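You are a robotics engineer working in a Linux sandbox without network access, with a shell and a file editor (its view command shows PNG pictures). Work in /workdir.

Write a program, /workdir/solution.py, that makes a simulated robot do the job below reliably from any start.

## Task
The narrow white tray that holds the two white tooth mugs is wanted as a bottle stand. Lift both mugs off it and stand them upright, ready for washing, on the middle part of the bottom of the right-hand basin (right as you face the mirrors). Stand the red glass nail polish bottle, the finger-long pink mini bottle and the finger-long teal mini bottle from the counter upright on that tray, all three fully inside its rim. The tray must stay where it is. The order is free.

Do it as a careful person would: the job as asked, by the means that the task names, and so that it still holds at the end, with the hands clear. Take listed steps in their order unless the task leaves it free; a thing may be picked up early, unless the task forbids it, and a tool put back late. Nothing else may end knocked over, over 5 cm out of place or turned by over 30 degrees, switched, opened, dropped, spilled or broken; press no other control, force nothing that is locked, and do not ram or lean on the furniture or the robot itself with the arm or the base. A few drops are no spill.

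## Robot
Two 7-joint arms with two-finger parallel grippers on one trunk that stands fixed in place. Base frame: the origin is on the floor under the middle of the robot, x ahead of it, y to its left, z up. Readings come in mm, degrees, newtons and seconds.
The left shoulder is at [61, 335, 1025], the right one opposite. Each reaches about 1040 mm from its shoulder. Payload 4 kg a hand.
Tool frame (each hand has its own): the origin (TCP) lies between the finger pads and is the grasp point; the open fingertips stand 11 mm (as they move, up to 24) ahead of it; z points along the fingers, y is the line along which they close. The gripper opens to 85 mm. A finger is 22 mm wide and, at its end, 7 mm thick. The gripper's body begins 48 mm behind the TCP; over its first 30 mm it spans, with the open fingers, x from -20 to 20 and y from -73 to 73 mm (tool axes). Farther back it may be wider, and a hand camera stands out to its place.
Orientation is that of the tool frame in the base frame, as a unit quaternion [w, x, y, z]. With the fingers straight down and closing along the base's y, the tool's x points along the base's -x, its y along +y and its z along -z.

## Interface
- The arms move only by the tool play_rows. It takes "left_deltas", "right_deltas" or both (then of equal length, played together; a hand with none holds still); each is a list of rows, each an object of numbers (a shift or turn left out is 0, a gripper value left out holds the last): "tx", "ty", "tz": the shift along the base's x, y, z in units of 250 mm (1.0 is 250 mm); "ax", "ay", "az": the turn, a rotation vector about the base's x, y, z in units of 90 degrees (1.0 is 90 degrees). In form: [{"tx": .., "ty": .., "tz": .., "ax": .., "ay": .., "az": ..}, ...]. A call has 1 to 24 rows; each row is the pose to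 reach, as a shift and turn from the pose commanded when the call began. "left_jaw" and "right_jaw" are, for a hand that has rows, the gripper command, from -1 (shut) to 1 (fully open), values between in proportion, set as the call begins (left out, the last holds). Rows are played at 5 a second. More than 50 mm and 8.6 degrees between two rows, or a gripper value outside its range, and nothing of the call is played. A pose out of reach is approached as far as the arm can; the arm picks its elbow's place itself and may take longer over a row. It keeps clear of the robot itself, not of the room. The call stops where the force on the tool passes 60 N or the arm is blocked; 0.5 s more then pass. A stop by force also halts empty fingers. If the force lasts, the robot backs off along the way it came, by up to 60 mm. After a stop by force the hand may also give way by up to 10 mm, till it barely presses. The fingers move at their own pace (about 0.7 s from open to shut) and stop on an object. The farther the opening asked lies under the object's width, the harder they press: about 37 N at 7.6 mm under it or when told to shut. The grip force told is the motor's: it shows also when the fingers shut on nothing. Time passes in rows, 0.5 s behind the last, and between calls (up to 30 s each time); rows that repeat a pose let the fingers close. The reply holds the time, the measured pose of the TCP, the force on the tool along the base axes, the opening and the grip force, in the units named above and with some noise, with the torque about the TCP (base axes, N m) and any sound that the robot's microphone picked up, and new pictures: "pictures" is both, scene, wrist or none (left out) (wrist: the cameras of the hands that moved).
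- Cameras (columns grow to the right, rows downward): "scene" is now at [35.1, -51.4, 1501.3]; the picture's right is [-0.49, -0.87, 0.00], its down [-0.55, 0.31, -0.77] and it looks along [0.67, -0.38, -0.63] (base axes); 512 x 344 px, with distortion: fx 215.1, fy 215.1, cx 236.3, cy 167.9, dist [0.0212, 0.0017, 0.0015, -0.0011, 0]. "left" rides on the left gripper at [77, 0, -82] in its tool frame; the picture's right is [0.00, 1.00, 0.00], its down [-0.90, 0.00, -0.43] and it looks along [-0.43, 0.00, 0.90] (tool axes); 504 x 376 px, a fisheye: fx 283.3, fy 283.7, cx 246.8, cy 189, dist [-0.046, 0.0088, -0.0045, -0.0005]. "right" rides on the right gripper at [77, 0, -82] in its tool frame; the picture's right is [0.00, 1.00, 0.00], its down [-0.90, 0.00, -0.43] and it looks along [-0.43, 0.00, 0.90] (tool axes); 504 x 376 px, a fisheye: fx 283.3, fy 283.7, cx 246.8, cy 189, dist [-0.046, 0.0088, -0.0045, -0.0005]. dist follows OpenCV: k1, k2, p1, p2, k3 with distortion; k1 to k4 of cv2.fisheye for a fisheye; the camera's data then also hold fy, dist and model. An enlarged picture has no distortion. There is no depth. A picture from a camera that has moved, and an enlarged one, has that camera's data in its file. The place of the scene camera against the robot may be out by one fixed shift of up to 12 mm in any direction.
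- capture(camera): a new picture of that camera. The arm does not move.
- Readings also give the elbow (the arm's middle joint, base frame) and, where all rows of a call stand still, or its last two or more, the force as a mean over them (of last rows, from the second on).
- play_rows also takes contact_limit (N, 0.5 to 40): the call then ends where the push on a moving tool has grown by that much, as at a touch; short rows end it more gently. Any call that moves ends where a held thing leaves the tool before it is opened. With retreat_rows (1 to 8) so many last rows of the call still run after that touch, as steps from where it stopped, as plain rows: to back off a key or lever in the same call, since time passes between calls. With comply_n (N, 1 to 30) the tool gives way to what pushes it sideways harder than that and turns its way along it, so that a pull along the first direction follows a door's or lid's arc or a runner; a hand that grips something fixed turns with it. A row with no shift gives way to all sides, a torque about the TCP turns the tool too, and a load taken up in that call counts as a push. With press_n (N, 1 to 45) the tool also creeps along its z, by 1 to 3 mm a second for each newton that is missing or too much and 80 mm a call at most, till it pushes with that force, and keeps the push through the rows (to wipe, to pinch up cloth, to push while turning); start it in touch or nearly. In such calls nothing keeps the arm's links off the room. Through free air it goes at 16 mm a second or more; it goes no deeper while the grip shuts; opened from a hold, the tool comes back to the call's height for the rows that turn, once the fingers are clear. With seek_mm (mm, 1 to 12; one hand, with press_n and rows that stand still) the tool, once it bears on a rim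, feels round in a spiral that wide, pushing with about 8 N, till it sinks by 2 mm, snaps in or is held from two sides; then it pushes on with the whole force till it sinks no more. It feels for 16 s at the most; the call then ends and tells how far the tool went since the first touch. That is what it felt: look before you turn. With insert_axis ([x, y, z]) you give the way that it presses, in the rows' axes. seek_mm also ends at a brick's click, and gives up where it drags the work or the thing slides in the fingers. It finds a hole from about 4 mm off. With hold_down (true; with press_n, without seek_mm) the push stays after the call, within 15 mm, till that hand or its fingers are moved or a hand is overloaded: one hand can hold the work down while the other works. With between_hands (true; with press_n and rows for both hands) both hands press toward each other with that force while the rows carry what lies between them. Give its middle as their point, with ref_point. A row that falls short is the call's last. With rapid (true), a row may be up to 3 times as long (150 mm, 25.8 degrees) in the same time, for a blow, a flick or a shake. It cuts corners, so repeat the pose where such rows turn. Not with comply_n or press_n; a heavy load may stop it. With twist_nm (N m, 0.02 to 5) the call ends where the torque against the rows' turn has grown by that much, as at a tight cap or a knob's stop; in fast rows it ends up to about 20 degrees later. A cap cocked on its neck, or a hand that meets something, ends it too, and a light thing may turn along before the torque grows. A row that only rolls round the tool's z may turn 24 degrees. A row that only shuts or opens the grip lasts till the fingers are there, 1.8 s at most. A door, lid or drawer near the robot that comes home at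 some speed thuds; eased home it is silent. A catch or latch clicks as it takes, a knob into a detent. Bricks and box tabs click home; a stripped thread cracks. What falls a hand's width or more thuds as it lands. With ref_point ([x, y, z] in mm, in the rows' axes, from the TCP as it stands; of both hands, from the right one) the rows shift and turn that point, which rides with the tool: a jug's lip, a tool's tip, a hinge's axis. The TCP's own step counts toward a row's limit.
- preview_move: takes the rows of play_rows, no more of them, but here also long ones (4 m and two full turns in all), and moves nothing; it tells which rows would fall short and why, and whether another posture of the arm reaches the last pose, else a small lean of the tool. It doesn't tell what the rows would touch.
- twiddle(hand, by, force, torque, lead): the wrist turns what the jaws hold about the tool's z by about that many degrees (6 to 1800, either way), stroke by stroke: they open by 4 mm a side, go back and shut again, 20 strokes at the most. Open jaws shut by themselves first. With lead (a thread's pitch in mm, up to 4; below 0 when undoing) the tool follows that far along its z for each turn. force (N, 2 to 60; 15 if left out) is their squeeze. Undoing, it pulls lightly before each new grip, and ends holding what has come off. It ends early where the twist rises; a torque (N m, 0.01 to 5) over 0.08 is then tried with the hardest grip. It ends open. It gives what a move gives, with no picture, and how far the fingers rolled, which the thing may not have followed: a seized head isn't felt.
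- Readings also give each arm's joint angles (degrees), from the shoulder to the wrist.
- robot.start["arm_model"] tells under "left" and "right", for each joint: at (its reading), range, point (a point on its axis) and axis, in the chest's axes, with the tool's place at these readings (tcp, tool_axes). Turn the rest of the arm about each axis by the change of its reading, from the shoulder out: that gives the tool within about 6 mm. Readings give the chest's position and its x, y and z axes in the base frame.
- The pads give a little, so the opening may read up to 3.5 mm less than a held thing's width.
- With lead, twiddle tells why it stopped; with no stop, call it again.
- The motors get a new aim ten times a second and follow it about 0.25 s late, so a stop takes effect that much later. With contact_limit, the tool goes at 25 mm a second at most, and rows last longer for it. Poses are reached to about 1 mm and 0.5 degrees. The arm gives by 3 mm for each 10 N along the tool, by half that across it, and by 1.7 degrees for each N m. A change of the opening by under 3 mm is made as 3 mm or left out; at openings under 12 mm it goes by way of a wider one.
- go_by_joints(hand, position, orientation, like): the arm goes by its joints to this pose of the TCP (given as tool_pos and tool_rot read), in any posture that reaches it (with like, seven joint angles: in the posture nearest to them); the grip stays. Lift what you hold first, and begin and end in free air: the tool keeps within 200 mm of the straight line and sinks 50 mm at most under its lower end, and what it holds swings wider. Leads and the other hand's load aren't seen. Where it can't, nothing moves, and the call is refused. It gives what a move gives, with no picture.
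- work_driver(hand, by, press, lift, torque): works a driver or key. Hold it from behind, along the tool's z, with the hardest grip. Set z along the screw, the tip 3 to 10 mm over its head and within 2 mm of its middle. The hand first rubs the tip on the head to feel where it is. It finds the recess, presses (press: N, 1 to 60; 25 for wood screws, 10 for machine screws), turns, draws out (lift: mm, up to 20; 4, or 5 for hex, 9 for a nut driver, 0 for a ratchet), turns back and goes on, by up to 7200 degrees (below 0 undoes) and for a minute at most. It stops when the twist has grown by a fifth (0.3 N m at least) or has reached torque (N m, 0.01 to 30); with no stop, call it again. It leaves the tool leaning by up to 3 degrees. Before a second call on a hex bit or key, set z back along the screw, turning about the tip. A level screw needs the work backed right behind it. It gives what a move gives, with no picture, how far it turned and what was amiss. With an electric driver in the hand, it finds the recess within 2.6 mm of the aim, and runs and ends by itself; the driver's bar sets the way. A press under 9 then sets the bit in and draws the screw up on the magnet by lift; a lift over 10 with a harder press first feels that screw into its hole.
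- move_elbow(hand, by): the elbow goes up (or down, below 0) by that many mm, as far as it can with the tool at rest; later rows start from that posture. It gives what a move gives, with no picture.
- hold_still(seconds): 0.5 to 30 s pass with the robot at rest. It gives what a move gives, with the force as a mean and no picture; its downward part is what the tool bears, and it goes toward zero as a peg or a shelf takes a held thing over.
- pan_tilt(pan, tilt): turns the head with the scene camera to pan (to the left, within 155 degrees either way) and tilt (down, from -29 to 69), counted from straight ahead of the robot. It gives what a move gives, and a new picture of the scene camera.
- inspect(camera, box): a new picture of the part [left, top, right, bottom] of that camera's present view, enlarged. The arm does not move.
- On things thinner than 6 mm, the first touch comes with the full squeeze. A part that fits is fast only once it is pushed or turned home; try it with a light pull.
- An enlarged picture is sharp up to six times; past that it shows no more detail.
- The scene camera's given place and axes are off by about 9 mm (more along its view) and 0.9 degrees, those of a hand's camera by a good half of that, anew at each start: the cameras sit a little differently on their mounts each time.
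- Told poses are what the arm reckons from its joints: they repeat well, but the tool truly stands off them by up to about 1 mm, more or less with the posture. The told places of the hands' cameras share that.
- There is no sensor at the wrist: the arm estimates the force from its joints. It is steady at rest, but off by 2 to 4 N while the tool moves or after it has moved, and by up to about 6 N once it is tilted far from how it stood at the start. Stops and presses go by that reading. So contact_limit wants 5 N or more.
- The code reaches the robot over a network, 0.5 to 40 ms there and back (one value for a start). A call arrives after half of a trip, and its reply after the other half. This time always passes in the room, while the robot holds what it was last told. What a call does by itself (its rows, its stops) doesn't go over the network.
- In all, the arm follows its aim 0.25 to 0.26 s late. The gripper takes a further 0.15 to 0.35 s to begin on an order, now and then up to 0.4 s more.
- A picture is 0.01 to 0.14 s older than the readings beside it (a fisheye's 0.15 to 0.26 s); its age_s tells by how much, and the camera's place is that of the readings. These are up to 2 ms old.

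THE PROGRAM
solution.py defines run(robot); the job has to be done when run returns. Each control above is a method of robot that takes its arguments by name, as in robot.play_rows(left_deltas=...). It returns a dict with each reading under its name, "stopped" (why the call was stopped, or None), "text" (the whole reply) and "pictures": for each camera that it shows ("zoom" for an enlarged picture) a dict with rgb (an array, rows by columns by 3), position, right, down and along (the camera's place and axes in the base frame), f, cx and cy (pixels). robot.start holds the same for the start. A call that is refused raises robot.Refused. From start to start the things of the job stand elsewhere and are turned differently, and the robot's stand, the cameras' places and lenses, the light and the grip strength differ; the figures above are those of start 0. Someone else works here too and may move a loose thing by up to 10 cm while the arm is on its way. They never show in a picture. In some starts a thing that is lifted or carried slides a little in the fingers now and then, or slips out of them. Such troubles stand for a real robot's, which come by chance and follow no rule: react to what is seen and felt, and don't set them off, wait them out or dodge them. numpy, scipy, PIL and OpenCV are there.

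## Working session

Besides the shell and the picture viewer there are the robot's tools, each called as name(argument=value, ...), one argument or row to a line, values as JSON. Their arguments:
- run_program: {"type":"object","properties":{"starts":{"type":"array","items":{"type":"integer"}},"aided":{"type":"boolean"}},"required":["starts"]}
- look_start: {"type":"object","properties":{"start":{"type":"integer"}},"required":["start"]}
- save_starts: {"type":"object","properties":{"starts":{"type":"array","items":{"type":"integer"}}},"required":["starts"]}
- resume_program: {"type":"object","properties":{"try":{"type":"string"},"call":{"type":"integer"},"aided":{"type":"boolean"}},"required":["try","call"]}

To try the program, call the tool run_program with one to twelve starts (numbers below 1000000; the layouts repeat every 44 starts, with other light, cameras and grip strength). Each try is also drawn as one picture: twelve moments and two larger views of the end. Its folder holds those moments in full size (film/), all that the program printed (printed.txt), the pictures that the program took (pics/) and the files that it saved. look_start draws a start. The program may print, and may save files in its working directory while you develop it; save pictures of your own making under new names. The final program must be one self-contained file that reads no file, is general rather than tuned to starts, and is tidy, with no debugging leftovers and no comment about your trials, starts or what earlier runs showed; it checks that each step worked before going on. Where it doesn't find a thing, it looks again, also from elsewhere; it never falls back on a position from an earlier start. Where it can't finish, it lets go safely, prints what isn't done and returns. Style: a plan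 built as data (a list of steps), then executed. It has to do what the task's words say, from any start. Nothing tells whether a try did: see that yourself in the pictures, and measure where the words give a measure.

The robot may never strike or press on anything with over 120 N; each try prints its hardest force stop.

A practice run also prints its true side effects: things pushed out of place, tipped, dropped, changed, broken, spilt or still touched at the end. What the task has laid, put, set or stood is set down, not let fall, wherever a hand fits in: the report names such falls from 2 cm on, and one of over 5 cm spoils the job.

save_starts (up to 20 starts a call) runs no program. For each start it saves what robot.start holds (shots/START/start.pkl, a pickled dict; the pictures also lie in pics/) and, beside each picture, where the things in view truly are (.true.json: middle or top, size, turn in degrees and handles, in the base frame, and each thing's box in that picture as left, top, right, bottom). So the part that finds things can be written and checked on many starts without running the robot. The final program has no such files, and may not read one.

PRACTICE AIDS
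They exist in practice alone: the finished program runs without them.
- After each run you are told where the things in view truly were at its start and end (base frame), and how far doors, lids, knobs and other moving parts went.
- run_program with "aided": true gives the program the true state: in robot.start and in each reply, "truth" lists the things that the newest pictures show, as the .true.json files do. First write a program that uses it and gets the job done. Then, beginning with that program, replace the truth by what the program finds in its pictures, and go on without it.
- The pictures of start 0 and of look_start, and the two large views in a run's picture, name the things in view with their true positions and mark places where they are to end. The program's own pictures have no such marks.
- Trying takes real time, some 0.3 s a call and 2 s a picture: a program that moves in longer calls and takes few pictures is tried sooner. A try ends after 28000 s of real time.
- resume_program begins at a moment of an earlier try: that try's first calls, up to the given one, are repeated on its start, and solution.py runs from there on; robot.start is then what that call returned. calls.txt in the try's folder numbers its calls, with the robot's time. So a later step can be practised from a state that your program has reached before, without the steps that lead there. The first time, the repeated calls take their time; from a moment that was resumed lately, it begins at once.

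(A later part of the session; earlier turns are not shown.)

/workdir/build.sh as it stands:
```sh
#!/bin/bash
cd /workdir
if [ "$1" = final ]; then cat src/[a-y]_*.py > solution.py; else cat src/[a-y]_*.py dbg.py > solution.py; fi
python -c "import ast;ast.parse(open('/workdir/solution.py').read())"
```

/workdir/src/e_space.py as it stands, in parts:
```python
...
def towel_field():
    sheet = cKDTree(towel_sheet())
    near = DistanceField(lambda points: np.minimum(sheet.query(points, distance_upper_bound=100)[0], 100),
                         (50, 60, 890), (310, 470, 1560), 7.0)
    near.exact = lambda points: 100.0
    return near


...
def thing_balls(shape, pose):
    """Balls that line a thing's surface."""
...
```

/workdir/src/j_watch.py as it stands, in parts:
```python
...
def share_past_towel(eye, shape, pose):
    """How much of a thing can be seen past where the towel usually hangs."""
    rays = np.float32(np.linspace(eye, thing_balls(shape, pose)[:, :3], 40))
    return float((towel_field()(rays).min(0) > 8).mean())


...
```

```bash
cd /workdir && cat src/k_job.py; cat dbg.py | head -120
```

```text
# ---------------------------------------------------------------- doing the job

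@dataclass(frozen=True)
class Sight:
    """A look by a hand camera at a point, from a distance, at a slant from the vertical and toward a heading."""
    point: tuple
    distance: float
    slant: float
    heading: float
    areas: tuple = ()

    def stops(self, linkage):
        stops = []
        for off_slant, off_heading, over in itertools.product((0, -10, 10), (0, -20, 20), (False, True)):
            slant, heading = self.slant + off_slant, self.heading + off_heading
            turn = tool_turn(heading, slant + 15, 180) if over else tool_turn(heading, slant - 15)
            eye = self.point - self.distance * tool_turn(heading, slant)[:, 2]
            extra = abs(off_slant) / 10 + abs(off_heading) / 20
            stops += [replace(stop, strain=stop.strain + extra)
                      for stop in stops_at(linkage, [Pose(eye - turn @ [77, 0, -82], turn)], ELBOW_SWINGS[::2])]
        return stops


BASIN_SIGHT = Sight((110, 20, 900), 470, 42, 0, (LEDGE, BOTTOM))
SIGHTS = (
    BASIN_SIGHT,
    Sight((50, -450, 830), 400, 32, 15, (COUNTER,)),
    Sight((130, 90, 900), 400, 42, 42, (LEDGE, BOTTOM)),
    Sight((80, -450, 830), 380, 40, -25, (COUNTER,)),
    Sight((130, 40, 900), 420, 42, -42, (LEDGE, BOTTOM)),
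    Sight((60, -430, 830), 380, 35, 55, (COUNTER,)),
    Sight((10, 0, 850), 400, 12, 0, (BOTTOM,)),
)
CAREFUL_PUSH, LIGHT_TOUCH = 14.0, 6.0                      # N


class Job:
    """The robot at work. Each kind of step of the plan is a method of the same name."""

    def __init__(self, robot):
        self.rig = Rig(robot)
        self.hands = {side: Hand(self.rig, side) for side in ("left", "right")}
        self.scene = Scene()
        self.tray_range = np.inf                           # from how far away the tray was measured

    @property
    def linkages(self):
        return [hand.linkage for hand in self.hands.values()]

    def other(self, hand):
        return next(each for each in self.hands.values() if each is not hand)

    # ---- getting about

    def park(self, hand):
        if not hand.parked:
            linkage = hand.linkage
            poses = [Pose(linkage.mount.place + about_z(heading) @ [380, 0, 125], tool_turn(heading + spin, 0))
                     for heading in linkage.outward * np.array([50, 65, 80]) for spin in (0, 90, 180, 270)]
            hand.travel(stops_at(linkage, poses, ELBOW_SWINGS[::2]), self.scene, self.other(hand))
            hand.parked = True

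    def travel(self, hand, goals):
        self.park(self.other(hand))
        hand.travel(goals, self.scene, self.other(hand))

    def go_to_see(self, sight):
        """Bring a hand's camera to a sight; a hand that is at work already is asked first."""
        options = []
        for hand in self.hands.values():
            router = Router(hand.linkage, self.scene, hand_balls(FULL_OPENING), [])
            if stops := router.in_the_open(sight.stops(hand.linkage)):
                effort = min(stop.strain for stop in stops) + hand.pose.gap(stops[0].pose)[0] / 400
                options.append((effort + 2 * hand.parked, hand.side, stops))
        for _, side, stops in sorted(options):
            hand = self.hands[side]
            try:
                self.travel(hand, stops)
            except NoWay:
                continue
            if hand.width < FULL_OPENING - 2:
                hand.set_opening(FULL_OPENING)
            hand.settle()
            return hand
        return None

    # ---- looking

    def find_basin(self):
        picture, (pan, tilt) = self.rig.readings["pictures"]["scene"], self.rig.readings["head pan, tilt"]
        fits = []
        for more_pan, more_tilt in ((0, -12), (25, -8), (-25, -8), (55, -8), (-55, -8), (0, 0)):
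            fits.append(find_vanity(View(picture, View.told_pose(picture))))
            if fits[-1][1] > 0.33:
                break
            picture = self.rig.call("pan_tilt", pan=pan + more_pan, tilt=tilt + more_tilt)["pictures"]["scene"]
        self.rig.room = max(fits, key=lambda fit: fit[1])[0]
        for heading in (0, 25, -25):
            if hand := self.go_to_see(replace(BASIN_SIGHT, heading=heading)):
                correction, quality = refit_basin(hand.look())
                if quality > 0.7:
                    self.rig.room = self.rig.room @ correction
                    return
        raise Trouble("the basin was not found")

    def look_closely(self, name, pose):
        """A thing's pose as seen from close by, or None if it isn't about there."""
        scene, shape = self.scene.moved(name, pose), SHAPES[name]
        for heading, slant in ((30, 32), (-35, 40), (0, 52)):
            if hand := self.go_to_see(Sight(tuple(pose.apply(UP * shape.height / 2)), 270, slant, heading)):
                find = find_near(hand.look(box_round(pose, shape, 35)), scene, name, 16.0)
                if find.score > (1.2 if shape is MUG else 1.0):
                    return find.pose
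                if find.in_sight > 0.8:
                    break
        return None

    def note(self, seen, name, pose):
        if pose is not None and is_vacant(seen, SHAPES[name], pose.apply(UP * SHAPES[name].height / 2)[None, :2])[0]:
            seen.things[name] = self.scene.things[name] = pose

    def search(self, views, names, seen, lying):
        """Add to seen whichever of these things show in these views; doubtful ones get a closer look."""
        for name in filter(self.scene.things.__contains__, names):
            finds = [find_near(view, self.scene, name) for tile, view in views if tile.holds(self.scene.things[name].place)]
            if finds and (find := max(finds, key=lambda find: find.score)).score > 1:
                self.note(seen, name, find.pose)
        for name in [name for name in names if name not in seen.things]:
            finds = [find for tile, view in views for find in find_in(view, seen, SHAPES[name], tile, lying)
                     if find.score > 1]
            for find in sorted(finds, key=lambda find: -find.score - 0.3 * upright(find.pose))[:4]:
                if name not in seen.things and is_vacant(seen, find.shape, find.middle[None, :2])[0]:
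                    self.note(seen, name, find.pose if find.beyond_doubt else self.look_closely(name, find.pose))

    def expected(self, name, area):
        alike = [pose for other, pose in self.scene.things.items() if SHAPES[other] is SHAPES[name]]
        return any(area.holds(pose.place) for pose in alike) if alike else area is (LEDGE if name in MUGS else COUNTER)

    def look_over(self, sight, seen, thorough):
        """Look for what is missing from seen: only where it is expected, or else everywhere and lying too."""
        wanted = {area: [name for name in SHAPES if name not in seen.things and (thorough or self.expected(name, area))]
                  for area in sight.areas}
        areas = [area for area in sight.areas if wanted[area] or (area is LEDGE and self.scene.tray is None)]
        if areas and (hand := self.go_to_see(sight)):
            views = [(tile, hand.look(tile.corners(seen))) for area in areas for tile in area.tiles()]
            self.search(views, [name for name in SHAPES if any(name in wanted[area] for area in areas)], seen, thorough)
            if self.scene.tray is None:
                self.scene.tray = seen.tray = search_tray([each for each in views if each[0] in LEDGE.tiles()], seen)

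    def survey(self):
        """Find all things anew, from more sides and in more places as long as one is missing."""
        seen = replace(self.scene, things={})
        for sight in SIGHTS[:2]:
            self.look_over(sight, seen, thorough=False)
        for name in [name for name in self.scene.things if name not in seen.things]:
            self.note(seen, name, self.look_closely(name, self.scene.things[name]))
        self.scene.things = dict(seen.things)
        for sight in SIGHTS:
            self.look_over(sight, seen, thorough=True)
        if self.scene.tray is not None and any(name in BOTTLES for name in self.things_at_tray()):
            self.look_at_tray()

    def plan(self):
        """The steps that are left. If none seems possible, look from close by, and at last pass the furniture closer."""
        self.scene.slack = 0.0
        steps = make_plan(self.linkages, self.scene)
        left = [name for name in self.scene.things if not in_place(self.scene, name)]
        for slack in (0.0, 2.5, 5.0):
            if left and not steps:
                for name in left:
                    self.scene.things[name] = self.look_closely(name, self.scene.things[name]) or self.scene.things[name]
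                self.scene.slack = slack
                steps = make_plan(self.linkages, self.scene)
        return steps

    def confirm(self, hand, name):
        """Check that a thing is about where it should be, unless it is hidden, and note its exact pose."""
        hand.settle()
        find = find_near(hand.look(box_round(self.scene.things[name], SHAPES[name], 30)), self.scene, name)
        if find.beyond_doubt or (find.score > 0.85 and not find.hidden):
            self.scene.things[name] = find.pose
        elif not find.hidden:
            raise Trouble(f"the {name} isn't where it was expected")

    def check_around(self, hand, place):
        """Check on the things round a place; returns whether one of them stands otherwise than was thought."""
        names = [name for name, pose in self.scene.things.items() if 10 < np.linalg.norm(pose.place - place) < 170]
        scene = self.scene.moved(hand.load.name, hand.pose @ hand.load.grip.held) if hand.load else self.scene
        view, changed = names and hand.look(), False
        for name in names:
            find = find_near(view, scene, name, 16.0)
            if find.score < 0.5 and find.in_sight > 0.75:
                raise Trouble(f"the {name} has been moved")
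            if find.beyond_doubt and not find.hidden and find.pose.gap(scene.things[name])[0] > 7:
                self.scene.things[name], changed = find.pose, True
        return changed

    def things_at_tray(self):
        return [name for name, pose in self.scene.things.items() if tray_margin(self.scene.tray, pose.place) > -30]

    def look_at_tray(self, _step=None):
        """Measure the tray and what stands on it. Unless it has moved, its closest measurement holds."""
        scene, known, names = self.scene, self.scene.tray, self.things_at_tray()
        near = np.arange(-20, 21, 2.5)
        guesses = np.r_[known.place[:2], azimuth(known.turn[:, 0])] + grid(near, near, np.arange(-24, 25, 4))
        for distance, heading in itertools.product((290,) if names else (195, 240, 290), (0, 35, -35)):
            if not (hand := self.go_to_see(Sight(tuple(known.place), distance, 38, heading))):
                continue
            view = hand.look(known.apply(grid([-95, 95], [-60, 60], [0, 70])))
            finds = {name: find for name in names if (find := find_near(view, scene, name, 16.0)).score > 0.85}
            scene.things.update({name: find.pose for name, find in finds.items()})
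            tray, quality = find_tray(view, scene, guesses)
            if quality < 0.35:
                continue
            if distance > self.tray_range and np.less(known.gap(tray), (9, 4)).all():
                scene.things.update({name: find.pose.shifted(known.place - tray.place) for name, find in finds.items()})
            else:
                scene.tray, self.tray_range = tray, distance
            return
        scene.tray, self.tray_range = None, np.inf
        raise Trouble("the tray isn't where it was expected")

    # ---- taking

    def go_to_take(self, name, spot):
        """Go to where the best of the ways to bring a thing to a spot begins; returns its first visit."""
        for _, take, leave in itertools.islice(ways_to_bring(self.linkages, self.scene, name, spot), 20):
            hand, balls = self.hands[take.side], loaded_balls(SHAPES[name], take.grip)
            if Router(hand.linkage, self.scene.moved(name), balls, [], take.grip.held).route(take.exit, leave.entries):
                try:
                    self.travel(hand, take.entries)
                    return take
                except NoWay:
                    continue
        raise Trouble(f"no hand can bring the {name} to its place")

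    def approach(self, name, visit):
        """Bring the open fingers round a thing, looking on the way; returns False if it stands too far off for that."""
        hand, planned = self.hands[visit.side], self.scene.things[name]
        hand.set_opening(visit.grip.opening(taking=True))
        if self.check_around(hand, planned.place):
            return False
        for leg in (visit.empty_way[0], 0 * UP):
            self.confirm(hand, name)
            moved = self.scene.things[name].place - planned.place
            if np.linalg.norm(moved) > 7:
                return False
            hand.way_out.insert(0, hand.pose)
            hand.go(visit.tool.shifted(moved + leg), contact_limit=CAREFUL_PUSH)
        return True

    def take(self, step):
        name = step.name
        for again in range(4):
            visit = self.go_to_take(name, step.target(self.scene))
            self.scene.failures.append(visit.tool)
            if self.approach(name, visit):
                break
            if not again:
                self.scene.failures.pop()
        else:
            raise Trouble(f"the {name} can't be got at")
        hand, grip = self.hands[visit.side], visit.grip
        hand.set_opening(0)
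        off = hand.pose.inverse().apply(self.scene.things[name].place) - grip.held.place
        grip = replace(grip, held=grip.held.shifted(off * [1, 0, 1]))
        if abs(hand.width + 1.5 - grip.width) > 4 + 0.1 * grip.width or hand.width < 0.3 * grip.width:
            hand.set_opening(grip.opening(taking=True))
            raise Trouble(f"the fingers did not shut on the {name}")
        self.scene.failures.pop()
        self.scene = self.scene.moved(name)
        hand.take_up(name, grip)
        hand.way_out = [hand.pose.shifted(shift) for shift in visit.loaded_way]
        hand.back_out()

    # ---- leaving

    def go_to_leave(self, hand, spot):
        """Carry the load to just over a spot, watching how it sits; returns the visit and the pose it is to rest in."""
        hand.follow_load()
        for _ in range(4):
            site = Site([hand.linkage], self.scene, hand.load.name, spot, [hand.load.grip], False)
            for visit in itertools.islice(site.options_from(hand.angles), 8):
                try:
                    self.travel(hand, visit.entries)
                    break
                except NoWay:
                    continue
            else:
                raise Trouble(f"the {hand.load.name} can't be set down there as it is held")
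            resting = visit.tool @ visit.grip.held
            if hand.follow_load() or self.check_around(hand, spot.place):
                continue
            for leg in (visit.loaded_way[0], LIFT * UP):
                hand.way_out.insert(0, hand.pose)
                hand.go((resting @ hand.load.grip.held.inverse()).shifted(leg), contact_limit=CAREFUL_PUSH)
            if not hand.follow_load():
                return visit, resting
            hand.back_out()
        raise Trouble(f"the {hand.load.name} keeps sliding in the fingers")

    def put_down(self, hand, spot, most_early=LIFT):
        """Lower the load till it is felt to stand, no more than so many mm early; then let go and look."""
        visit, resting = self.go_to_leave(hand, spot)
        name, grip = hand.load.name, hand.load.grip
        tool = resting @ grip.held.inverse()
        hand.way_out.insert(0, tool.shifted(LIFT * UP))
        hand.go(tool.shifted(LIFT * UP), contact_limit=CAREFUL_PUSH)
        for depth in (7, 16):
            if hand.glide(tool.shifted(-depth * UP), stride=2.5, contact_limit=LIGHT_TOUCH):
                break
        early = hand.pose.place[2] - tool.place[2]
        if early > most_early:
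            raise Trouble(f"the {name} met something {early:.0f} mm above its place")
        hand.load, self.scene = None, self.scene.moved(name, spot)
        hand.way_out = [hand.pose.shifted(shift) for shift in visit.empty_way]
        hand.set_opening(grip.opening(taking=False))
        hand.back_out()
        self.confirm(hand, name)

    def leave(self, step):
        hand = next(hand for hand in self.hands.values() if hand.load)
        self.put_down(hand, step.target(self.scene), 6.5 if step.on_tray else LIFT)

    def empty_the_hands(self):
        """Set down whatever is held, in the basin or where it came from, and get the hands into free air."""
        for hand in self.hands.values():
            spots = RELAY_SPOTS + MUG_SPOTS + [hand.load.origin] if hand.load else []
            for spot in spots:
                try:
                    hand.back_out()
                    if hand.load and is_free(self.scene, hand.load.name, spot):
                        self.put_down(hand, spot)
                except Trouble as trouble:
                    print(trouble)
            if hand.load:
                above, opening = hand.pose, hand.load.grip.opening(taking=False)
                hand.glide(above.shifted((COUNTER_Z - above.place[2]) * UP), stride=5.0, contact_limit=LIGHT_TOUCH)
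                hand.load, hand.way_out = None, [above]
                hand.set_opening(opening)
            hand.back_out()


def attempt(action):
    """Do something and tell what got in the way; returns whether nothing did."""
    try:
        action()
        return True
    except Trouble as trouble:
        print(trouble)
        return False


def run(robot):
    job = Job(robot)
    if attempt(job.find_basin):
        for _ in range(12):
            if attempt(job.survey):
                plan = job.plan()
                if not plan:
                    break
                all(attempt(functools.partial(getattr(job, step.action), step)) for step in plan)
            attempt(job.empty_the_hands)
        for hand in job.hands.values():
            attempt(functools.partial(job.park, hand))
    undone = [name for name in SHAPES if not in_place(job.scene, name)]
    print("Not in place: " + ", ".join(undone) if undone else "Everything is in place.")


# ======================================================================== development harness
import pickle, time, traceback
np.set_printoptions(precision=1, suppress=True, linewidth=170)
_LOG, _T0, _REC, _DRAW, _TRUTH, _G = [], time.time(), [], [], [], globals()
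_print = print
def log(*a):
    _LOG.append(f"[{len(_REC)}] " + " ".join(f"{x:.2f}" if isinstance(x, float) else str(x) for x in a))
    if _G.get("_ECHO"): _print(_LOG[-1])
def print(*a):
    log("PRINT", *a); _print(f"[{len(_REC)}]", *a)

class _Recorder:
    def __init__(s, robot): s.r, s.start, s.Refused = robot, robot.start, robot.Refused
    def __getattr__(s, name):
        def f(**k):
            try: reply = getattr(s.r, name)(**k)
            except s.r.Refused as e:
                _REC.append((name, k, str(e))); log("REFUSED", name, str(e)); raise
            _REC.append((name, k, reply))
            if reply.get("stopped"): log("STOPPED", name, reply["stopped"][:110])
            if reply.get("pictures") and "truth" in reply:
                t = reply["truth"]; _TRUTH[:] = t["things"] if isinstance(t, dict) else t
            for line in reply["text"].splitlines():
                if "sound" in line.lower() or "heard" in line.lower(): log("SOUND", line[:120])
            return reply
        return f

def _wrap(owner, name, after):
    inner = owner[name] if isinstance(owner, dict) else getattr(owner, name)
    def outer(*a, **k):
        t = time.time(); r = inner(*a, **k); after(r, time.time() - t, *a, **k); return r
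    if isinstance(owner, dict): owner[name] = outer
    else: setattr(owner, name, outer)

_TRUE_NAME = {"first mug": "tooth mug", "second mug": "tooth mug", "nail polish": "nail polish", "pink mini bottle": "mini body lotion bottle", "teal mini bottle": "mini shampoo bottle", "tray": "mug tray"}
def _true(name, middle):
    found = [(_JOB.rig.room.inverse().apply(t["centre"]), t) for t in _TRUTH if t["name"] == _TRUE_NAME[name] and "centre" in t]
    return min(found, key=lambda f: np.linalg.norm(f[0] - middle)) if found else (None, None)
def _err(name, middle):
    p, t = _true(name, middle)
    return "" if t is None else f"ERR {middle - p} tilt{t.get('tilt')}"
def _desc(v):
    z, x = v.tool.turn[:, 2], v.tool.turn[:, 0]
    return f"{v.side} sur{v.grip.surcharge:.0f} t{polar(-z):.0f}{'u' if x[2] <= 0 else 'o'} h{azimuth(z) if polar(-z) > 1 else azimuth(-x):.0f} c{v.cost:.1f} at{v.tool.place} empty{v.empty_way.ravel().round().astype(int).tolist()} loaded{v.loaded_way.ravel().round().astype(int).tolist()}"
def _mark(view, find, tag):
    if _G.get("_ECHO"): _DRAW.append((len(_REC), tag, view.picture, view.pose, view.free.copy(), find, list(_TRUTH), _JOB.rig.room))
def _name(shape): return next(n for n, s in SHAPES.items() if s is shape)
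def _f(tag):
    def after(r, dt, view, *a, **k):
        if r.score > 0.6 or len(a[2]) == 400:
            log(tag, _name(r.shape), r.pose.place, f"e{r.edges:.2f} c{r.colours:.2f} s{r.score:.2f}", _err(_name(r.shape), r.pose.apply(UP * r.shape.height / 2)))
            _mark(view, r, tag)
    return after
for _n, _t in (("find_standing", "stand"), ("find_lying", "lie")): _wrap(_G, _n, _f(_t))
def _near(r, dt, view, scene, name, *a):
    k = _true(name, r.middle)[0]; far = k is not None and np.linalg.norm((k - r.middle)[:2]) > 3.5
    if r.in_sight < 0.6 or far: log(f"   in sight {r.in_sight:.2f} score {r.score:.2f} blended", _err(name, r.middle))
_wrap(_G, "find_near", _near)
def _tray(r, dt, view, *a):
    t = _true("tray", r[0].place)[1]
    log("tray", r[0].place, float(azimuth(r[0].turn[:, 0])), r[1], _err("tray", r[0].place + 2 * UP), "" if t is None else f"yaw {wrap(azimuth(_JOB.rig.room.turn @ r[0].turn[:, 0]) - t['yaw'] - 90, 180):.1f}")
    _mark(view, r[0], "tray")
_wrap(_G, "find_tray", _tray)
def _follow(r, dt, s, view):
    hand = next(h for h in _JOB.hands.values() if h.load); half = UP * hand.load.shape.height / 2
    lost = r is None; r = r or s.held
    d = r @ s.held.inverse(); p, t = _true(hand.load.name, (hand.pose @ r).apply(half)); text = ""
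    if t: text = f"TRUE shift {hand.pose.inverse().apply(p) - s.held.apply(half)} tilt {t.get('tilt')} (est {polar((hand.pose @ r).turn[:, 2]):.1f})"
    log("held", hand.load.name, "LOST" if lost else "", f"n{len(s.points)} shift {r.apply(half) - s.held.apply(half)} swivel {to_vector(d.turn)[1]:.1f} q0 {s.scores(view, np.zeros((1, 3)), 2.0)[0]:.2f} w{hand.width}", text)
    _mark(view, (s.points, d), "held")
_wrap(Imprint, "follow", _follow)
def _imprint(r, dt, s, view, shape, held, down):
    hand = next(h for h in _JOB.hands.values() if h.load); half = UP * shape.height / 2
    p, t = _true(hand.load.name, (hand.pose @ held).apply(half))
    log("imprint", len(s.points), "" if t is None else f"TRUE shift {hand.pose.inverse().apply(p) - held.apply(half)} tilt {t.get('tilt')}")
    _mark(view, (s.points, flat_pose(0, 0)), "held")
_wrap(Imprint, "__init__", _imprint)
_wrap(_G, "find_vanity", lambda r, dt, *a: log("vanity", r[0].place, float(azimuth(r[0].turn[:, 0])), r[1]))
_wrap(_G, "refit_basin", lambda r, dt, view: (log("refit", r[0].place, float(azimuth(r[0].turn[:, 0])), r[1]), _mark(view, r[0], "basin")))
_wrap(_G, "camera_error", lambda r, dt, *a: log("camera", r.place))
_wrap(_G, "make_plan", lambda r, dt, *a: log("PLAN", f"{dt:.0f}s", [(s.name[:6], *s.spot.place[:2].round().tolist()) for s in r if s.action == "leave"]))
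_wrap(Router, "route", lambda r, dt, s, *a: (r is None or dt > 1.5 or len(r) > 2) and log("route", s.linkage.side, f"{dt:.1f}s", r and [x.pose.place.round().tolist() for x in r]))
_wrap(Hand, "swing", lambda r, dt, s, stop, *a: np.abs(stop.angles - s.angles).max() > 12 and log("posture off", stop.angles.round(), s.angles.round()))
_wrap(Hand, "set_opening", lambda r, dt, s, w: w < 80 and log("opening", float(w), "->", s.width, "F", s.reading("ft_force"), s.pose.place))
_wrap(Hand, "glide", lambda r, dt, s, p, **k: (r or k.get("stride")) and log("glide", (r or "")[:25], s.pose.place - p.place, "F", s.reading("ft_force"), s.angles.round()))
_wrap(Job, "__init__", lambda r, dt, s, robot: _G.__setitem__("_JOB", s))
def _room(r, dt, s):
    t = [t for t in _TRUTH if t["name"] == "far basin"]
    log("room", s.rig.room.place, float(azimuth(s.rig.room.turn[:, 0])), f"TRUE at {s.rig.room.inverse().apply(t[0]['top'])} yaw {t[0]['yaw']}" if t else "")
_wrap(Job, "find_basin", _room)
_wrap(Job, "survey", lambda r, dt, s: log("SURVEY", f"{dt:.0f}s", {n[:6]: p.place.round().tolist() + [round(polar(p.turn[:, 2]))] for n, p in s.scene.things.items()}))
_wrap(Job, "go_to_take", lambda r, dt, s, name, spot: log("TAKE", name, _desc(r)))
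_wrap(Job, "go_to_leave", lambda r, dt, s, hand, spot: log("LEAVE", hand.load.name, spot.place, _desc(r[0])))
_run = run
def run(robot):
    try: _run(_Recorder(robot))
    except Exception:
        if _G.get("_ECHO"): raise
        print(traceback.format_exc())
    if _G.get("_ECHO"): return
    _print(f"calls {len(_REC)} real {time.time() - _T0:.0f}s")
    open("log.txt", "w").write("\n".join(_LOG) + "\n")
    pickle.dump((robot.start, _REC), open("rec.pkl", "wb"))
```

```bash
cd /workdir && export OMP_NUM_THREADS=1 OPENBLAS_NUM_THREADS=1 && cat t3.py && python - <<'E'
import re
p='src/j_watch.py'; s=open(p).read()
old='''    """How much of a thing can be seen past where the towel usually hangs."""
    rays = np.float32(np.linspace(eye, thing_balls(shape, pose)[:, :3], 40))
    return float((towel_field()(rays).min(0) > 8).mean())
'''
new='''    """How much of a thing can be seen past where the towel usually hangs; nothing by a camera that may be in it."""
    cloth = towel_field()(np.float32(np.linspace(eye, thing_balls(shape, pose)[:, :3], 40)))
    return float((cloth.min(0) > 8).mean()) if cloth[0, 0] > 30 else 0.0
'''
assert old in s
open(p,'w').write(s.replace(old,new))
E
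./build.sh && python t3.py
```

```text
from dev import *
for run,ii in (('020_start13',(55,58,70,98,101,122,125,254)),('020_start26',(57,60)),('018_start13',(22,25,31)),('018_start10',(73,77,80)),('020_start22',(136,144))):
    for d in pickle.load(open('runs/'+run+'/finds.pkl','rb')):
        if d['i'] in ii and d['tag']=='stand': print(run,d['i'],d['name'][:5],round(share_past_towel(d['pose'][0],SHAPES[d['name']],Pose(*d['fit'])),2),round(d['e'],2))
020_start13 55 first 1.0 0.39
020_start13 58 first 1.0 0.5
020_start13 70 first 1.0 0.53
020_start13 98 first 1.0 0.6
020_start13 101 first 0.0 0.26
020_start13 122 first 1.0 0.54
020_start13 125 first 0.0 0.16
020_start13 254 nail  1.0 0.54
020_start26 57 first 0.61 0.25
020_start26 60 first 0.0 0.12
018_start13 22 first 0.57 0.55
018_start13 25 first 0.41 0.33
018_start13 31 first 0.55 0.51
018_start10 73 first 1.0 0.68
018_start10 77 first 0.34 0.6
018_start10 80 first 0.0 0.28
020_start22 136 nail  1.0 0.7
020_start22 144 nail  1.0 0.45
```

run_program(
  starts=[24,29,30,31,32,33,34,35],
  aided=true,
)

```text
start 24: the program ran to its end; ended at 579 s after 351 calls; force stops 0; side effects: none; picture: runs/021_start24/film.png
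truly, at the start (base frame, mm): tooth mug middle [849.0, 18.0, 967.0], turned 38.0 degrees; far basin top [662.0, -165.0, 827.0], turned 180.0 degrees; tooth mug middle [891.0, -35.0, 967.0], turned 38.0 degrees; mug tray middle [871.0, -9.0, 931.0], turned 38.0 degrees; mini body lotion bottle middle [707.0, -617.0, 859.0], turned -70.0 degrees; mug tray top [871.0, -9.0, 929.0], turned 38.0 degrees; mini shampoo bottle middle [615.0, -491.0, 859.0], turned 19.0 degrees
truly, at the end (base frame, mm): tooth mug middle [690.0, -271.0, 864.0], turned 17.0 degrees; far basin top [662.0, -165.0, 827.0], turned 180.0 degrees; tooth mug middle [676.0, -60.0, 864.0], turned 90.0 degrees; nail polish middle [839.0, 21.0, 964.0], turned 67.0 degrees; mug tray middle [871.0, -9.0, 931.0], turned 38.0 degrees; mini body lotion bottle middle [907.0, -41.0, 975.0], turned 47.0 degrees; mug tray top [871.0, -9.0, 929.0], turned 38.0 degrees; mini shampoo bottle middle [861.0, -16.0, 975.0], turned -35.0 degrees
truly, parts that move: far tap lever turns from 0 (shut) to 25 (open) degrees: -0 at the start, -0 to -0 on the way, -0 at the end; far basin pop-up plug slides from -9 (shut) to 3 (open) mm: -9 at the start, -9 to -9 on the way, -9 at the end; mirror door turns from 0 (shut) to 100 (open) degrees: 0 at the start, 0 to 0 on the way, 0 at the end; hair dryer button slides from 0 (shut) to 2 (open) mm: -0 at the start, -0 to -0 on the way, -0 at the end; near basin pop-up plug slides from -9 (shut) to 3 (open) mm: -9 at the start, -9 to -9 on the way, -9 at the end; hand soap pump slides from 0 (shut) to 13 (open) mm: -0 at the start, -0 to -0 on the way, -0 at the end
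[169] the nail polish has slipped out of the fingers
[351] Everything is in place.
calls 351 real 541s

start 29: the program ran to its end; ended at 482 s after 252 calls; force stops 0; side effects: none; picture: runs/021_start29/film.png
truly, at the start (base frame, mm): tooth mug middle [831.0, -43.0, 967.0], turned -28.0 degrees; far basin top [612.0, -215.0, 827.0], turned 180.0 degrees; tooth mug middle [800.0, -103.0, 967.0], turned -28.0 degrees; mug tray middle [815.0, -74.0, 931.0], turned -28.0 degrees; mini body lotion bottle middle [567.0, -553.0, 859.0], turned 7.0 degrees; mug tray top [815.0, -74.0, 929.0], turned -28.0 degrees; cleaning rag middle [602.0, 130.0, 825.0], its own corners [[690.0, 151.0, 816.0], [532.0, 148.0, 816.0], [534.0, 97.0, 816.0], [684.0, 111.0, 816.0]], 53% lying open; far basin pop-up plug middle [650.0, -215.0, 843.0], slid to -9.0 (shut -9.0, open 3.0); far tap lever middle [801.0, -220.0, 1051.0], turned to -0.0 degrees (shut 0.0, open 25.0); hand towel middle [859.0, 58.0, 1220.0], its own corners [[890.0, 99.0, 982.0], [838.0, -42.0, 996.0], [897.0, 144.0, 1235.0], [761.0, 93.0, 1240.0]], 8% lying open
truly, at the end (base frame, mm): tooth mug middle [584.0, -258.0, 864.0], turned -128.0 degrees; far basin top [612.0, -215.0, 827.0], turned 180.0 degrees; tooth mug middle [638.0, -323.0, 864.0], turned -91.0 degrees; nail polish middle [826.0, -32.0, 964.0], turned 61.0 degrees; mug tray middle [815.0, -74.0, 931.0], turned -28.0 degrees; mini body lotion bottle middle [822.0, -79.0, 975.0], turned -40.0 degrees; mug tray top [815.0, -74.0, 929.0], turned -28.0 degrees; mini shampoo bottle middle [781.0, -111.0, 975.0], turned 55.0 degrees
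truly, parts that move: far basin pop-up plug slides from -9 (shut) to 3 (open) mm: -9 at the start, -9 to -9 on the way, -9 at the end; far tap lever turns from 0 (shut) to 25 (open) degrees: -0 at the start, -0 to -0 on the way, -0 at the end; hair dryer button slides from 0 (shut) to 2 (open) mm: -0 at the start, -0 to -0 on the way, -0 at the end; near tap lever turns from 0 (shut) to 25 (open) degrees: -0 at the start, -0 to -0 on the way, -0 at the end; near basin pop-up plug slides from -9 (shut) to 3 (open) mm: -9 at the start, -9 to -9 on the way, -9 at the end; mirror door turns from 0 (shut) to 100 (open) degrees: 0 at the start, 0 to 0 on the way, 0 at the end
[185] the teal mini bottle isn't where it was expected
[252] Everything is in place.
calls 252 real 430s

start 30: the program ran to its end; ended at 385 s after 206 calls; force stops 0; side effects: none; picture: runs/021_start30/film.png
truly, at the start (base frame, mm): tooth mug middle [881.0, 21.0, 967.0], turned -153.0 degrees; far basin top [662.0, -165.0, 827.0], turned 180.0 degrees; tooth mug middle [850.0, 80.0, 967.0], turned -153.0 degrees; nail polish middle [605.0, -611.0, 848.0], turned 88.0 degrees; mug tray middle [865.0, 52.0, 931.0], turned -153.0 degrees; mini body lotion bottle middle [739.0, -687.0, 859.0], turned 64.0 degrees; mug tray top [865.0, 52.0, 929.0], turned -153.0 degrees; mini shampoo bottle middle [707.0, -618.0, 859.0], turned 32.0 degrees
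truly, at the end (base frame, mm): tooth mug middle [641.0, -208.0, 864.0], turned 127.0 degrees; far basin top [662.0, -165.0, 827.0], turned 180.0 degrees; tooth mug middle [698.0, -273.0, 864.0], turned -164.0 degrees; nail polish middle [889.0, 14.0, 964.0], turned 75.0 degrees; mug tray middle [865.0, 52.0, 931.0], turned -153.0 degrees; mini body lotion bottle middle [865.0, 51.0, 975.0], turned 152.0 degrees; mug tray top [865.0, 52.0, 929.0], turned -153.0 degrees; mini shampoo bottle middle [835.0, 86.0, 975.0], turned 90.0 degrees
truly, parts that move: far basin pop-up plug slides from -9 (shut) to 3 (open) mm: -9 at the start, -9 to -9 on the way, -9 at the end; far tap lever turns from 0 (shut) to 25 (open) degrees: -0 at the start, -0 to -0 on the way, -0 at the end; hair dryer button slides from 0 (shut) to 2 (open) mm: -0 at the start, -0 to -0 on the way, -0 at the end; near tap lever turns from 0 (shut) to 25 (open) degrees: -0 at the start, -0 to -0 on the way, -0 at the end; near basin pop-up plug slides from -9 (shut) to 3 (open) mm: -9 at the start, -9 to -9 on the way, -9 at the end; mirror door turns from 0 (shut) to 100 (open) degrees: 0 at the start, 0 to 0 on the way, 0 at the end
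[206] Everything is in place.
calls 206 real 390s

start 31: the program ran to its end; ended at 422 s after 222 calls; force stops 0; side effects: none; picture: runs/021_start31/film.png
truly, at the start (base frame, mm): tooth mug middle [834.0, -50.0, 967.0], turned -177.0 degrees; far basin top [612.0, -215.0, 827.0], turned -180.0 degrees; tooth mug middle [830.0, 17.0, 967.0], turned -177.0 degrees; nail polish middle [581.0, -573.0, 848.0], turned 147.0 degrees; mug tray middle [832.0, -15.0, 931.0], turned -177.0 degrees; mini body lotion bottle middle [570.0, -716.0, 859.0], turned -97.0 degrees; mug tray top [832.0, -15.0, 929.0], turned -177.0 degrees; mini shampoo bottle middle [759.0, -596.0, 859.0], turned -178.0 degrees; far basin pop-up plug middle [650.0, -215.0, 843.0], slid to -9.0 (shut -9.0, open 3.0); squeegee middle [853.0, -421.0, 1016.0], turned -172.0 degrees; far tap lever middle [801.0, -220.0, 1051.0], turned to -0.0 degrees (shut 0.0, open 25.0); near tap lever middle [801.0, 471.0, 1051.0], turned to -0.0 degrees (shut 0.0, open 25.0); near basin pop-up plug middle [650.0, 475.0, 843.0], slid to -9.0 (shut -9.0, open 3.0)
truly, at the end (base frame, mm): tooth mug middle [643.0, -325.0, 864.0], turned -162.0 degrees; far basin top [612.0, -215.0, 827.0], turned -180.0 degrees; tooth mug middle [587.0, -264.0, 864.0], turned 87.0 degrees; nail polish middle [829.0, -59.0, 964.0], turned 120.0 degrees; mug tray middle [832.0, -15.0, 931.0], turned -177.0 degrees; mini body lotion bottle middle [822.0, 31.0, 975.0], turned 6.0 degrees; mug tray top [832.0, -15.0, 929.0], turned -177.0 degrees; mini shampoo bottle middle [843.0, -15.0, 975.0], turned 179.0 degrees
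truly, parts that move: far basin pop-up plug slides from -9 (shut) to 3 (open) mm: -9 at the start, -9 to -9 on the way, -9 at the end; far tap lever turns from 0 (shut) to 25 (open) degrees: -0 at the start, -0 to -0 on the way, -0 at the end; near tap lever turns from 0 (shut) to 25 (open) degrees: -0 at the start, -0 to -0 on the way, -0 at the end; near basin pop-up plug slides from -9 (shut) to 3 (open) mm: -9 at the start, -9 to -9 on the way, -9 at the end; mirror door turns from 0 (shut) to 100 (open) degrees: 0 at the start, 0 to 0 on the way, 0 at the end; hair dryer button slides from 0 (shut) to 2 (open) mm: -0 at the start, -0 to -0 on the way, -0 at the end
[222] Everything is in place.
calls 222 real 441s

start 32: the program ran to its end; ended at 436 s after 243 calls; force stops 0; side effects: none; picture: runs/021_start32/film.png
truly, at the start (base frame, mm): tooth mug middle [632.0, 635.0, 967.0], turned -138.0 degrees; far basin top [549.0, 387.0, 827.0], turned -135.0 degrees; tooth mug middle [587.0, 685.0, 967.0], turned -138.0 degrees; nail polish middle [931.0, 100.0, 848.0], turned -63.0 degrees; mug tray middle [609.0, 661.0, 931.0], turned -138.0 degrees; mini body lotion bottle middle [733.0, 94.0, 859.0], turned -49.0 degrees; mug tray top [609.0, 661.0, 929.0], turned -138.0 degrees; mini shampoo bottle middle [858.0, 14.0, 859.0], turned 144.0 degrees; hand towel middle [531.0, 755.0, 1220.0], its own corners [[523.0, 806.0, 982.0], [587.0, 672.0, 995.0], [497.0, 843.0, 1235.0], [436.0, 711.0, 1240.0]], 8% lying open; cleaning rag middle [298.0, 623.0, 825.0], its own corners [[345.0, 701.0, 816.0], [236.0, 587.0, 816.0], [273.0, 552.0, 816.0], [369.0, 668.0, 816.0]], 53% lying open; far tap lever middle [687.0, 517.0,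 1051.0], turned to -0.0 degrees (shut 0.0, open 25.0); far basin pop-up plug middle [576.0, 414.0, 843.0], slid to -9.0 (shut -9.0, open 3.0)
truly, at the end (base frame, mm): tooth mug middle [647.0, 327.0, 864.0], turned 155.0 degrees; far basin top [549.0, 387.0, 827.0], turned -135.0 degrees; tooth mug middle [490.0, 471.0, 864.0], turned 143.0 degrees; nail polish middle [589.0, 708.0, 964.0], turned 2.0 degrees; mug tray middle [611.0, 670.0, 931.0], turned -139.0 degrees; mini body lotion bottle middle [648.0, 641.0, 975.0], turned -48.0 degrees; mug tray top [611.0, 670.0, 929.0], turned -139.0 degrees; mini shampoo bottle middle [605.0, 665.0, 975.0], turned -139.0 degrees; big flush button middle [283.0, -632.0, 1044.0], slid to -0.0 (shut 0.0, open 5.0); near tap lever middle [198.0, 1006.0, 1051.0], turned to -0.0 degrees (shut 0.0, open 25.0); near basin pop-up plug middle [88.0, 902.0, 843.0], slid to -9.0 (shut -9.0, open 3.0); small flush button middle [169.0, -632.0, 1044.0], slid to -0.0 (shut 0.0, open 5.0); toilet roll middle [448.0, -575.0, 794.0], turned 0.0 degrees; cleaning rag middle [298.0, 623.0, 825.0], its own corners [[345.0, 701.0, 816.0], [236.0, 587.0, 816.0], [273.0, 552.0, 816.0], [369.0, 668.0, 816.0]], 53% lying open
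truly, parts that move: far tap lever turns from 0 (shut) to 25 (open) degrees: -0 at the start, -0 to -0 on the way, -0 at the end; far basin pop-up plug slides from -9 (shut) to 3 (open) mm: -9 at the start, -9 to -9 on the way, -9 at the end; near tap lever turns from 0 (shut) to 25 (open) degrees: -0 at the start, -0 to -0 on the way, -0 at the end; near basin pop-up plug slides from -9 (shut) to 3 (open) mm: -9 at the start, -9 to -9 on the way, -9 at the end; hand soap pump slides from 0 (shut) to 13 (open) mm: -0 at the start, -0 to -0 on the way, -0 at the end; hair dryer button slides from 0 (shut) to 2 (open) mm: -0 at the start, -0 to -0 on the way, -0 at the end; mirror door turns from 0 (shut) to 100 (open) degrees: 0 at the start, 0 to 0 on the way, 0 at the end; big flush button slides from 0 (shut) to 5 (open) mm: -0 at the start, -0 to -0 on the way, -0 at the end
[78] the left hand fell short: stopped in row 2 (left hand): the force on the tool changed by as much as was asked; the commanded pose now lies on the row's line, as far along as the tool got
[86] the left hand fell short: stopped in row 3 (left hand): the force on the tool changed by as much as was asked; the commanded pose now lies on the row's line, as far along as the tool got
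[92] the left hand fell short: it was held back by 7 mm
[94] the second mug can't be set down there as it is held
[96] the second mug can't be set down there as it is held
[98] the second mug can't be set down there as it is held
[100] the second mug can't be set down there as it is held
[102] the second mug can't be set down there as it is held
[243] Everything is in place.
calls 243 real 490s

start 33: the program ran to its end; ended at 488 s after 266 calls; force stops 0; side effects: none; picture: runs/021_start33/film.png
truly, at the start (base frame, mm): tooth mug middle [484.0, 644.0, 967.0], turned -142.0 degrees; far basin top [479.0, 387.0, 827.0], turned -135.0 degrees; tooth mug middle [443.0, 697.0, 967.0], turned -142.0 degrees; nail polish middle [866.0, 19.0, 848.0], turned -15.0 degrees; mug tray middle [462.0, 672.0, 931.0], turned -142.0 degrees; mini body lotion bottle middle [728.0, 194.0, 859.0], turned 165.0 degrees; mug tray top [462.0, 672.0, 929.0], turned -142.0 degrees; mini shampoo bottle middle [856.0, 87.0, 859.0], turned -126.0 degrees; hand towel middle [461.0, 755.0, 1220.0], its own corners [[453.0, 806.0, 982.0], [523.0, 665.0, 998.0], [426.0, 843.0, 1235.0], [367.0, 709.0, 1239.0]], 9% lying open; far tap lever middle [616.0, 517.0, 1051.0], turned to -0.0 degrees (shut 0.0, open 25.0); far basin pop-up plug middle [506.0, 414.0, 843.0], slid to -9.0 (shut -9.0, open 3.0); cleaning rag middle [228.0, 623.0, 825.0], its own corners [[275.0, 701.0, 816.0], [165.0, 587.0, 816.0], [203.0, 552.0, 816.0], [299.0, 668.0, 816.0]], 53% lying open
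truly, at the end (base frame, mm): tooth mug middle [580.0, 337.0, 864.0], turned 115.0 degrees; far basin top [479.0, 387.0, 827.0], turned -135.0 degrees; tooth mug middle [496.0, 341.0, 864.0], turned 135.0 degrees; nail polish middle [467.0, 679.0, 964.0], turned 57.0 degrees; mug tray middle [462.0, 672.0, 931.0], turned -142.0 degrees; mini body lotion bottle middle [424.0, 704.0, 975.0], turned -147.0 degrees; mug tray top [462.0, 672.0, 929.0], turned -142.0 degrees; mini shampoo bottle middle [482.0, 632.0, 975.0], turned -10.0 degrees; near tap lever middle [127.0, 1006.0, 1051.0], turned to -0.0 degrees (shut 0.0, open 25.0); big flush button middle [212.0, -632.0, 1044.0], slid to -0.0 (shut 0.0, open 5.0); near basin pop-up plug middle [18.0, 902.0, 843.0], slid to -9.0 (shut -9.0, open 3.0); cleaning rag middle [228.0, 623.0, 825.0], its own corners [[275.0, 701.0, 816.0], [165.0, 587.0, 816.0], [203.0, 552.0, 816.0], [299.0, 668.0, 816.0]], 53% lying open; toilet roll middle [377.0, -575.0, 794.0], turned 0.0 degrees; hand soap pump middle [20.0, 1136.0, 1081.0], slid to -0.0 (shut 0.0, open 13.0); hand towel middle [459.0, 757.0, 1220.0], its own corners [[446.0, 809.0, 983.0], [515.0, 666.0, 996.0], [424.0, 845.0, 1236.0], [382.0, 697.0, 1238.0]], 9% lying open
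truly, parts that move: far tap lever turns from 0 (shut) to 25 (open) degrees: -0 at the start, -0 to -0 on the way, -0 at the end; far basin pop-up plug slides from -9 (shut) to 3 (open) mm: -9 at the start, -9 to -9 on the way, -9 at the end; hair dryer button slides from 0 (shut) to 2 (open) mm: -0 at the start, -0 to -0 on the way, -0 at the end; near tap lever turns from 0 (shut) to 25 (open) degrees: -0 at the start, -0 to -0 on the way, -0 at the end; mirror door turns from 0 (shut) to 100 (open) degrees: 0 at the start, 0 to 0 on the way, 0 at the end; big flush button slides from 0 (shut) to 5 (open) mm: -0 at the start, -0 to -0 on the way, -0 at the end; small flush button slides from 0 (shut) to 5 (open) mm: -0 at the start, -0 to -0 on the way, -0 at the end; near basin pop-up plug slides from -9 (shut) to 3 (open) mm: -9 at the start, -9 to -9 on the way, -9 at the end
[130] the pink mini bottle isn't where it was expected
[266] Everything is in place.
calls 266 real 477s

start 34: the program ran to its end; ended at 373 s after 212 calls; force stops 0; side effects: none; picture: runs/021_start34/film.png
truly, at the start (base frame, mm): tooth mug middle [796.0, 84.0, 967.0], turned 15.0 degrees; far basin top [612.0, -165.0, 827.0], turned 180.0 degrees; tooth mug middle [813.0, 19.0, 967.0], turned 15.0 degrees; nail polish middle [575.0, -698.0, 848.0], turned 151.0 degrees; mug tray middle [805.0, 50.0, 931.0], turned 15.0 degrees; mini body lotion bottle middle [587.0, -530.0, 859.0], turned -119.0 degrees; mug tray top [805.0, 50.0, 929.0], turned 15.0 degrees; mini shampoo bottle middle [647.0, -638.0, 859.0], turned -174.0 degrees; far basin pop-up plug middle [650.0, -165.0, 843.0], slid to -9.0 (shut -9.0, open 3.0); far tap lever middle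 [801.0, -170.0, 1051.0], turned to -0.0 degrees (shut 0.0, open 25.0)
truly, at the end (base frame, mm): tooth mug middle [643.0, -273.0, 864.0], turned 11.0 degrees; far basin top [612.0, -165.0, 827.0], turned 180.0 degrees; tooth mug middle [590.0, -210.0, 864.0], turned -100.0 degrees; nail polish middle [812.0, 52.0, 964.0], turned -143.0 degrees; mug tray middle [805.0, 50.0, 931.0], turned 15.0 degrees; mini body lotion bottle middle [804.0, 1.0, 975.0], turned -135.0 degrees; mug tray top [805.0, 50.0, 929.0], turned 15.0 degrees; mini shampoo bottle middle [782.0, 92.0, 975.0], turned -78.0 degrees
truly, parts that move: far basin pop-up plug slides from -9 (shut) to 3 (open) mm: -9 at the start, -9 to -9 on the way, -9 at the end; far tap lever turns from 0 (shut) to 25 (open) degrees: -0 at the start, -0 to -0 on the way, -0 at the end; hair dryer button slides from 0 (shut) to 2 (open) mm: -0 at the start, -0 to -0 on the way, -0 at the end; near tap lever turns from 0 (shut) to 25 (open) degrees: -0 at the start, -0 to -0 on the way, -0 at the end; near basin pop-up plug slides from -9 (shut) to 3 (open) mm: -9 at the start, -9 to -9 on the way, -9 at the end; hand soap pump slides from 0 (shut) to 13 (open) mm: -0 at the start, -0 to -0 on the way, -0 at the end
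[212] Everything is in place.
calls 212 real 378s

start 35: the program ran to its end; ended at 348 s after 214 calls; force stops 0; side effects: none; picture: runs/021_start35/film.png
truly, at the start (base frame, mm): tooth mug middle [832.0, -21.0, 967.0], turned 3.0 degrees; far basin top [662.0, -165.0, 827.0], turned 180.0 degrees; tooth mug middle [836.0, -88.0, 967.0], turned 3.0 degrees; nail polish middle [591.0, -597.0, 848.0], turned -173.0 degrees; mug tray middle [834.0, -56.0, 931.0], turned 3.0 degrees; mini body lotion bottle middle [798.0, -663.0, 859.0], turned -134.0 degrees; mug tray top [834.0, -56.0, 929.0], turned 3.0 degrees; mini shampoo bottle middle [755.0, -532.0, 859.0], turned -146.0 degrees
truly, at the end (base frame, mm): tooth mug middle [693.0, -275.0, 864.0], turned -26.0 degrees; far basin top [662.0, -165.0, 827.0], turned 180.0 degrees; tooth mug middle [636.0, -212.0, 864.0], turned -67.0 degrees; nail polish middle [823.0, -14.0, 964.0], turned -59.0 degrees; mug tray middle [834.0, -56.0, 931.0], turned 3.0 degrees; mini body lotion bottle middle [826.0, -102.0, 975.0], turned -134.0 degrees; mug tray top [834.0, -56.0, 929.0], turned 3.0 degrees; mini shampoo bottle middle [840.0, -55.0, 975.0], turned -163.0 degrees
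truly, parts that move: far tap lever turns from 0 (shut) to 25 (open) degrees: -0 at the start, -0 to -0 on the way, -0 at the end; far basin pop-up plug slides from -9 (shut) to 3 (open) mm: -9 at the start, -9 to -9 on the way, -9 at the end; mirror door turns from 0 (shut) to 100 (open) degrees: 0 at the start, 0 to 0 on the way, 0 at the end; hair dryer button slides from 0 (shut) to 2 (open) mm: -0 at the start, -0 to -0 on the way, -0 at the end; near basin pop-up plug slides from -9 (shut) to 3 (open) mm: -9 at the start, -9 to -9 on the way, -9 at the end; near tap lever turns from 0 (shut) to 25 (open) degrees: -0 at the start, -0 to -0 on the way, -0 at the end
[214] Everything is in place.
calls 214 real 305s
```

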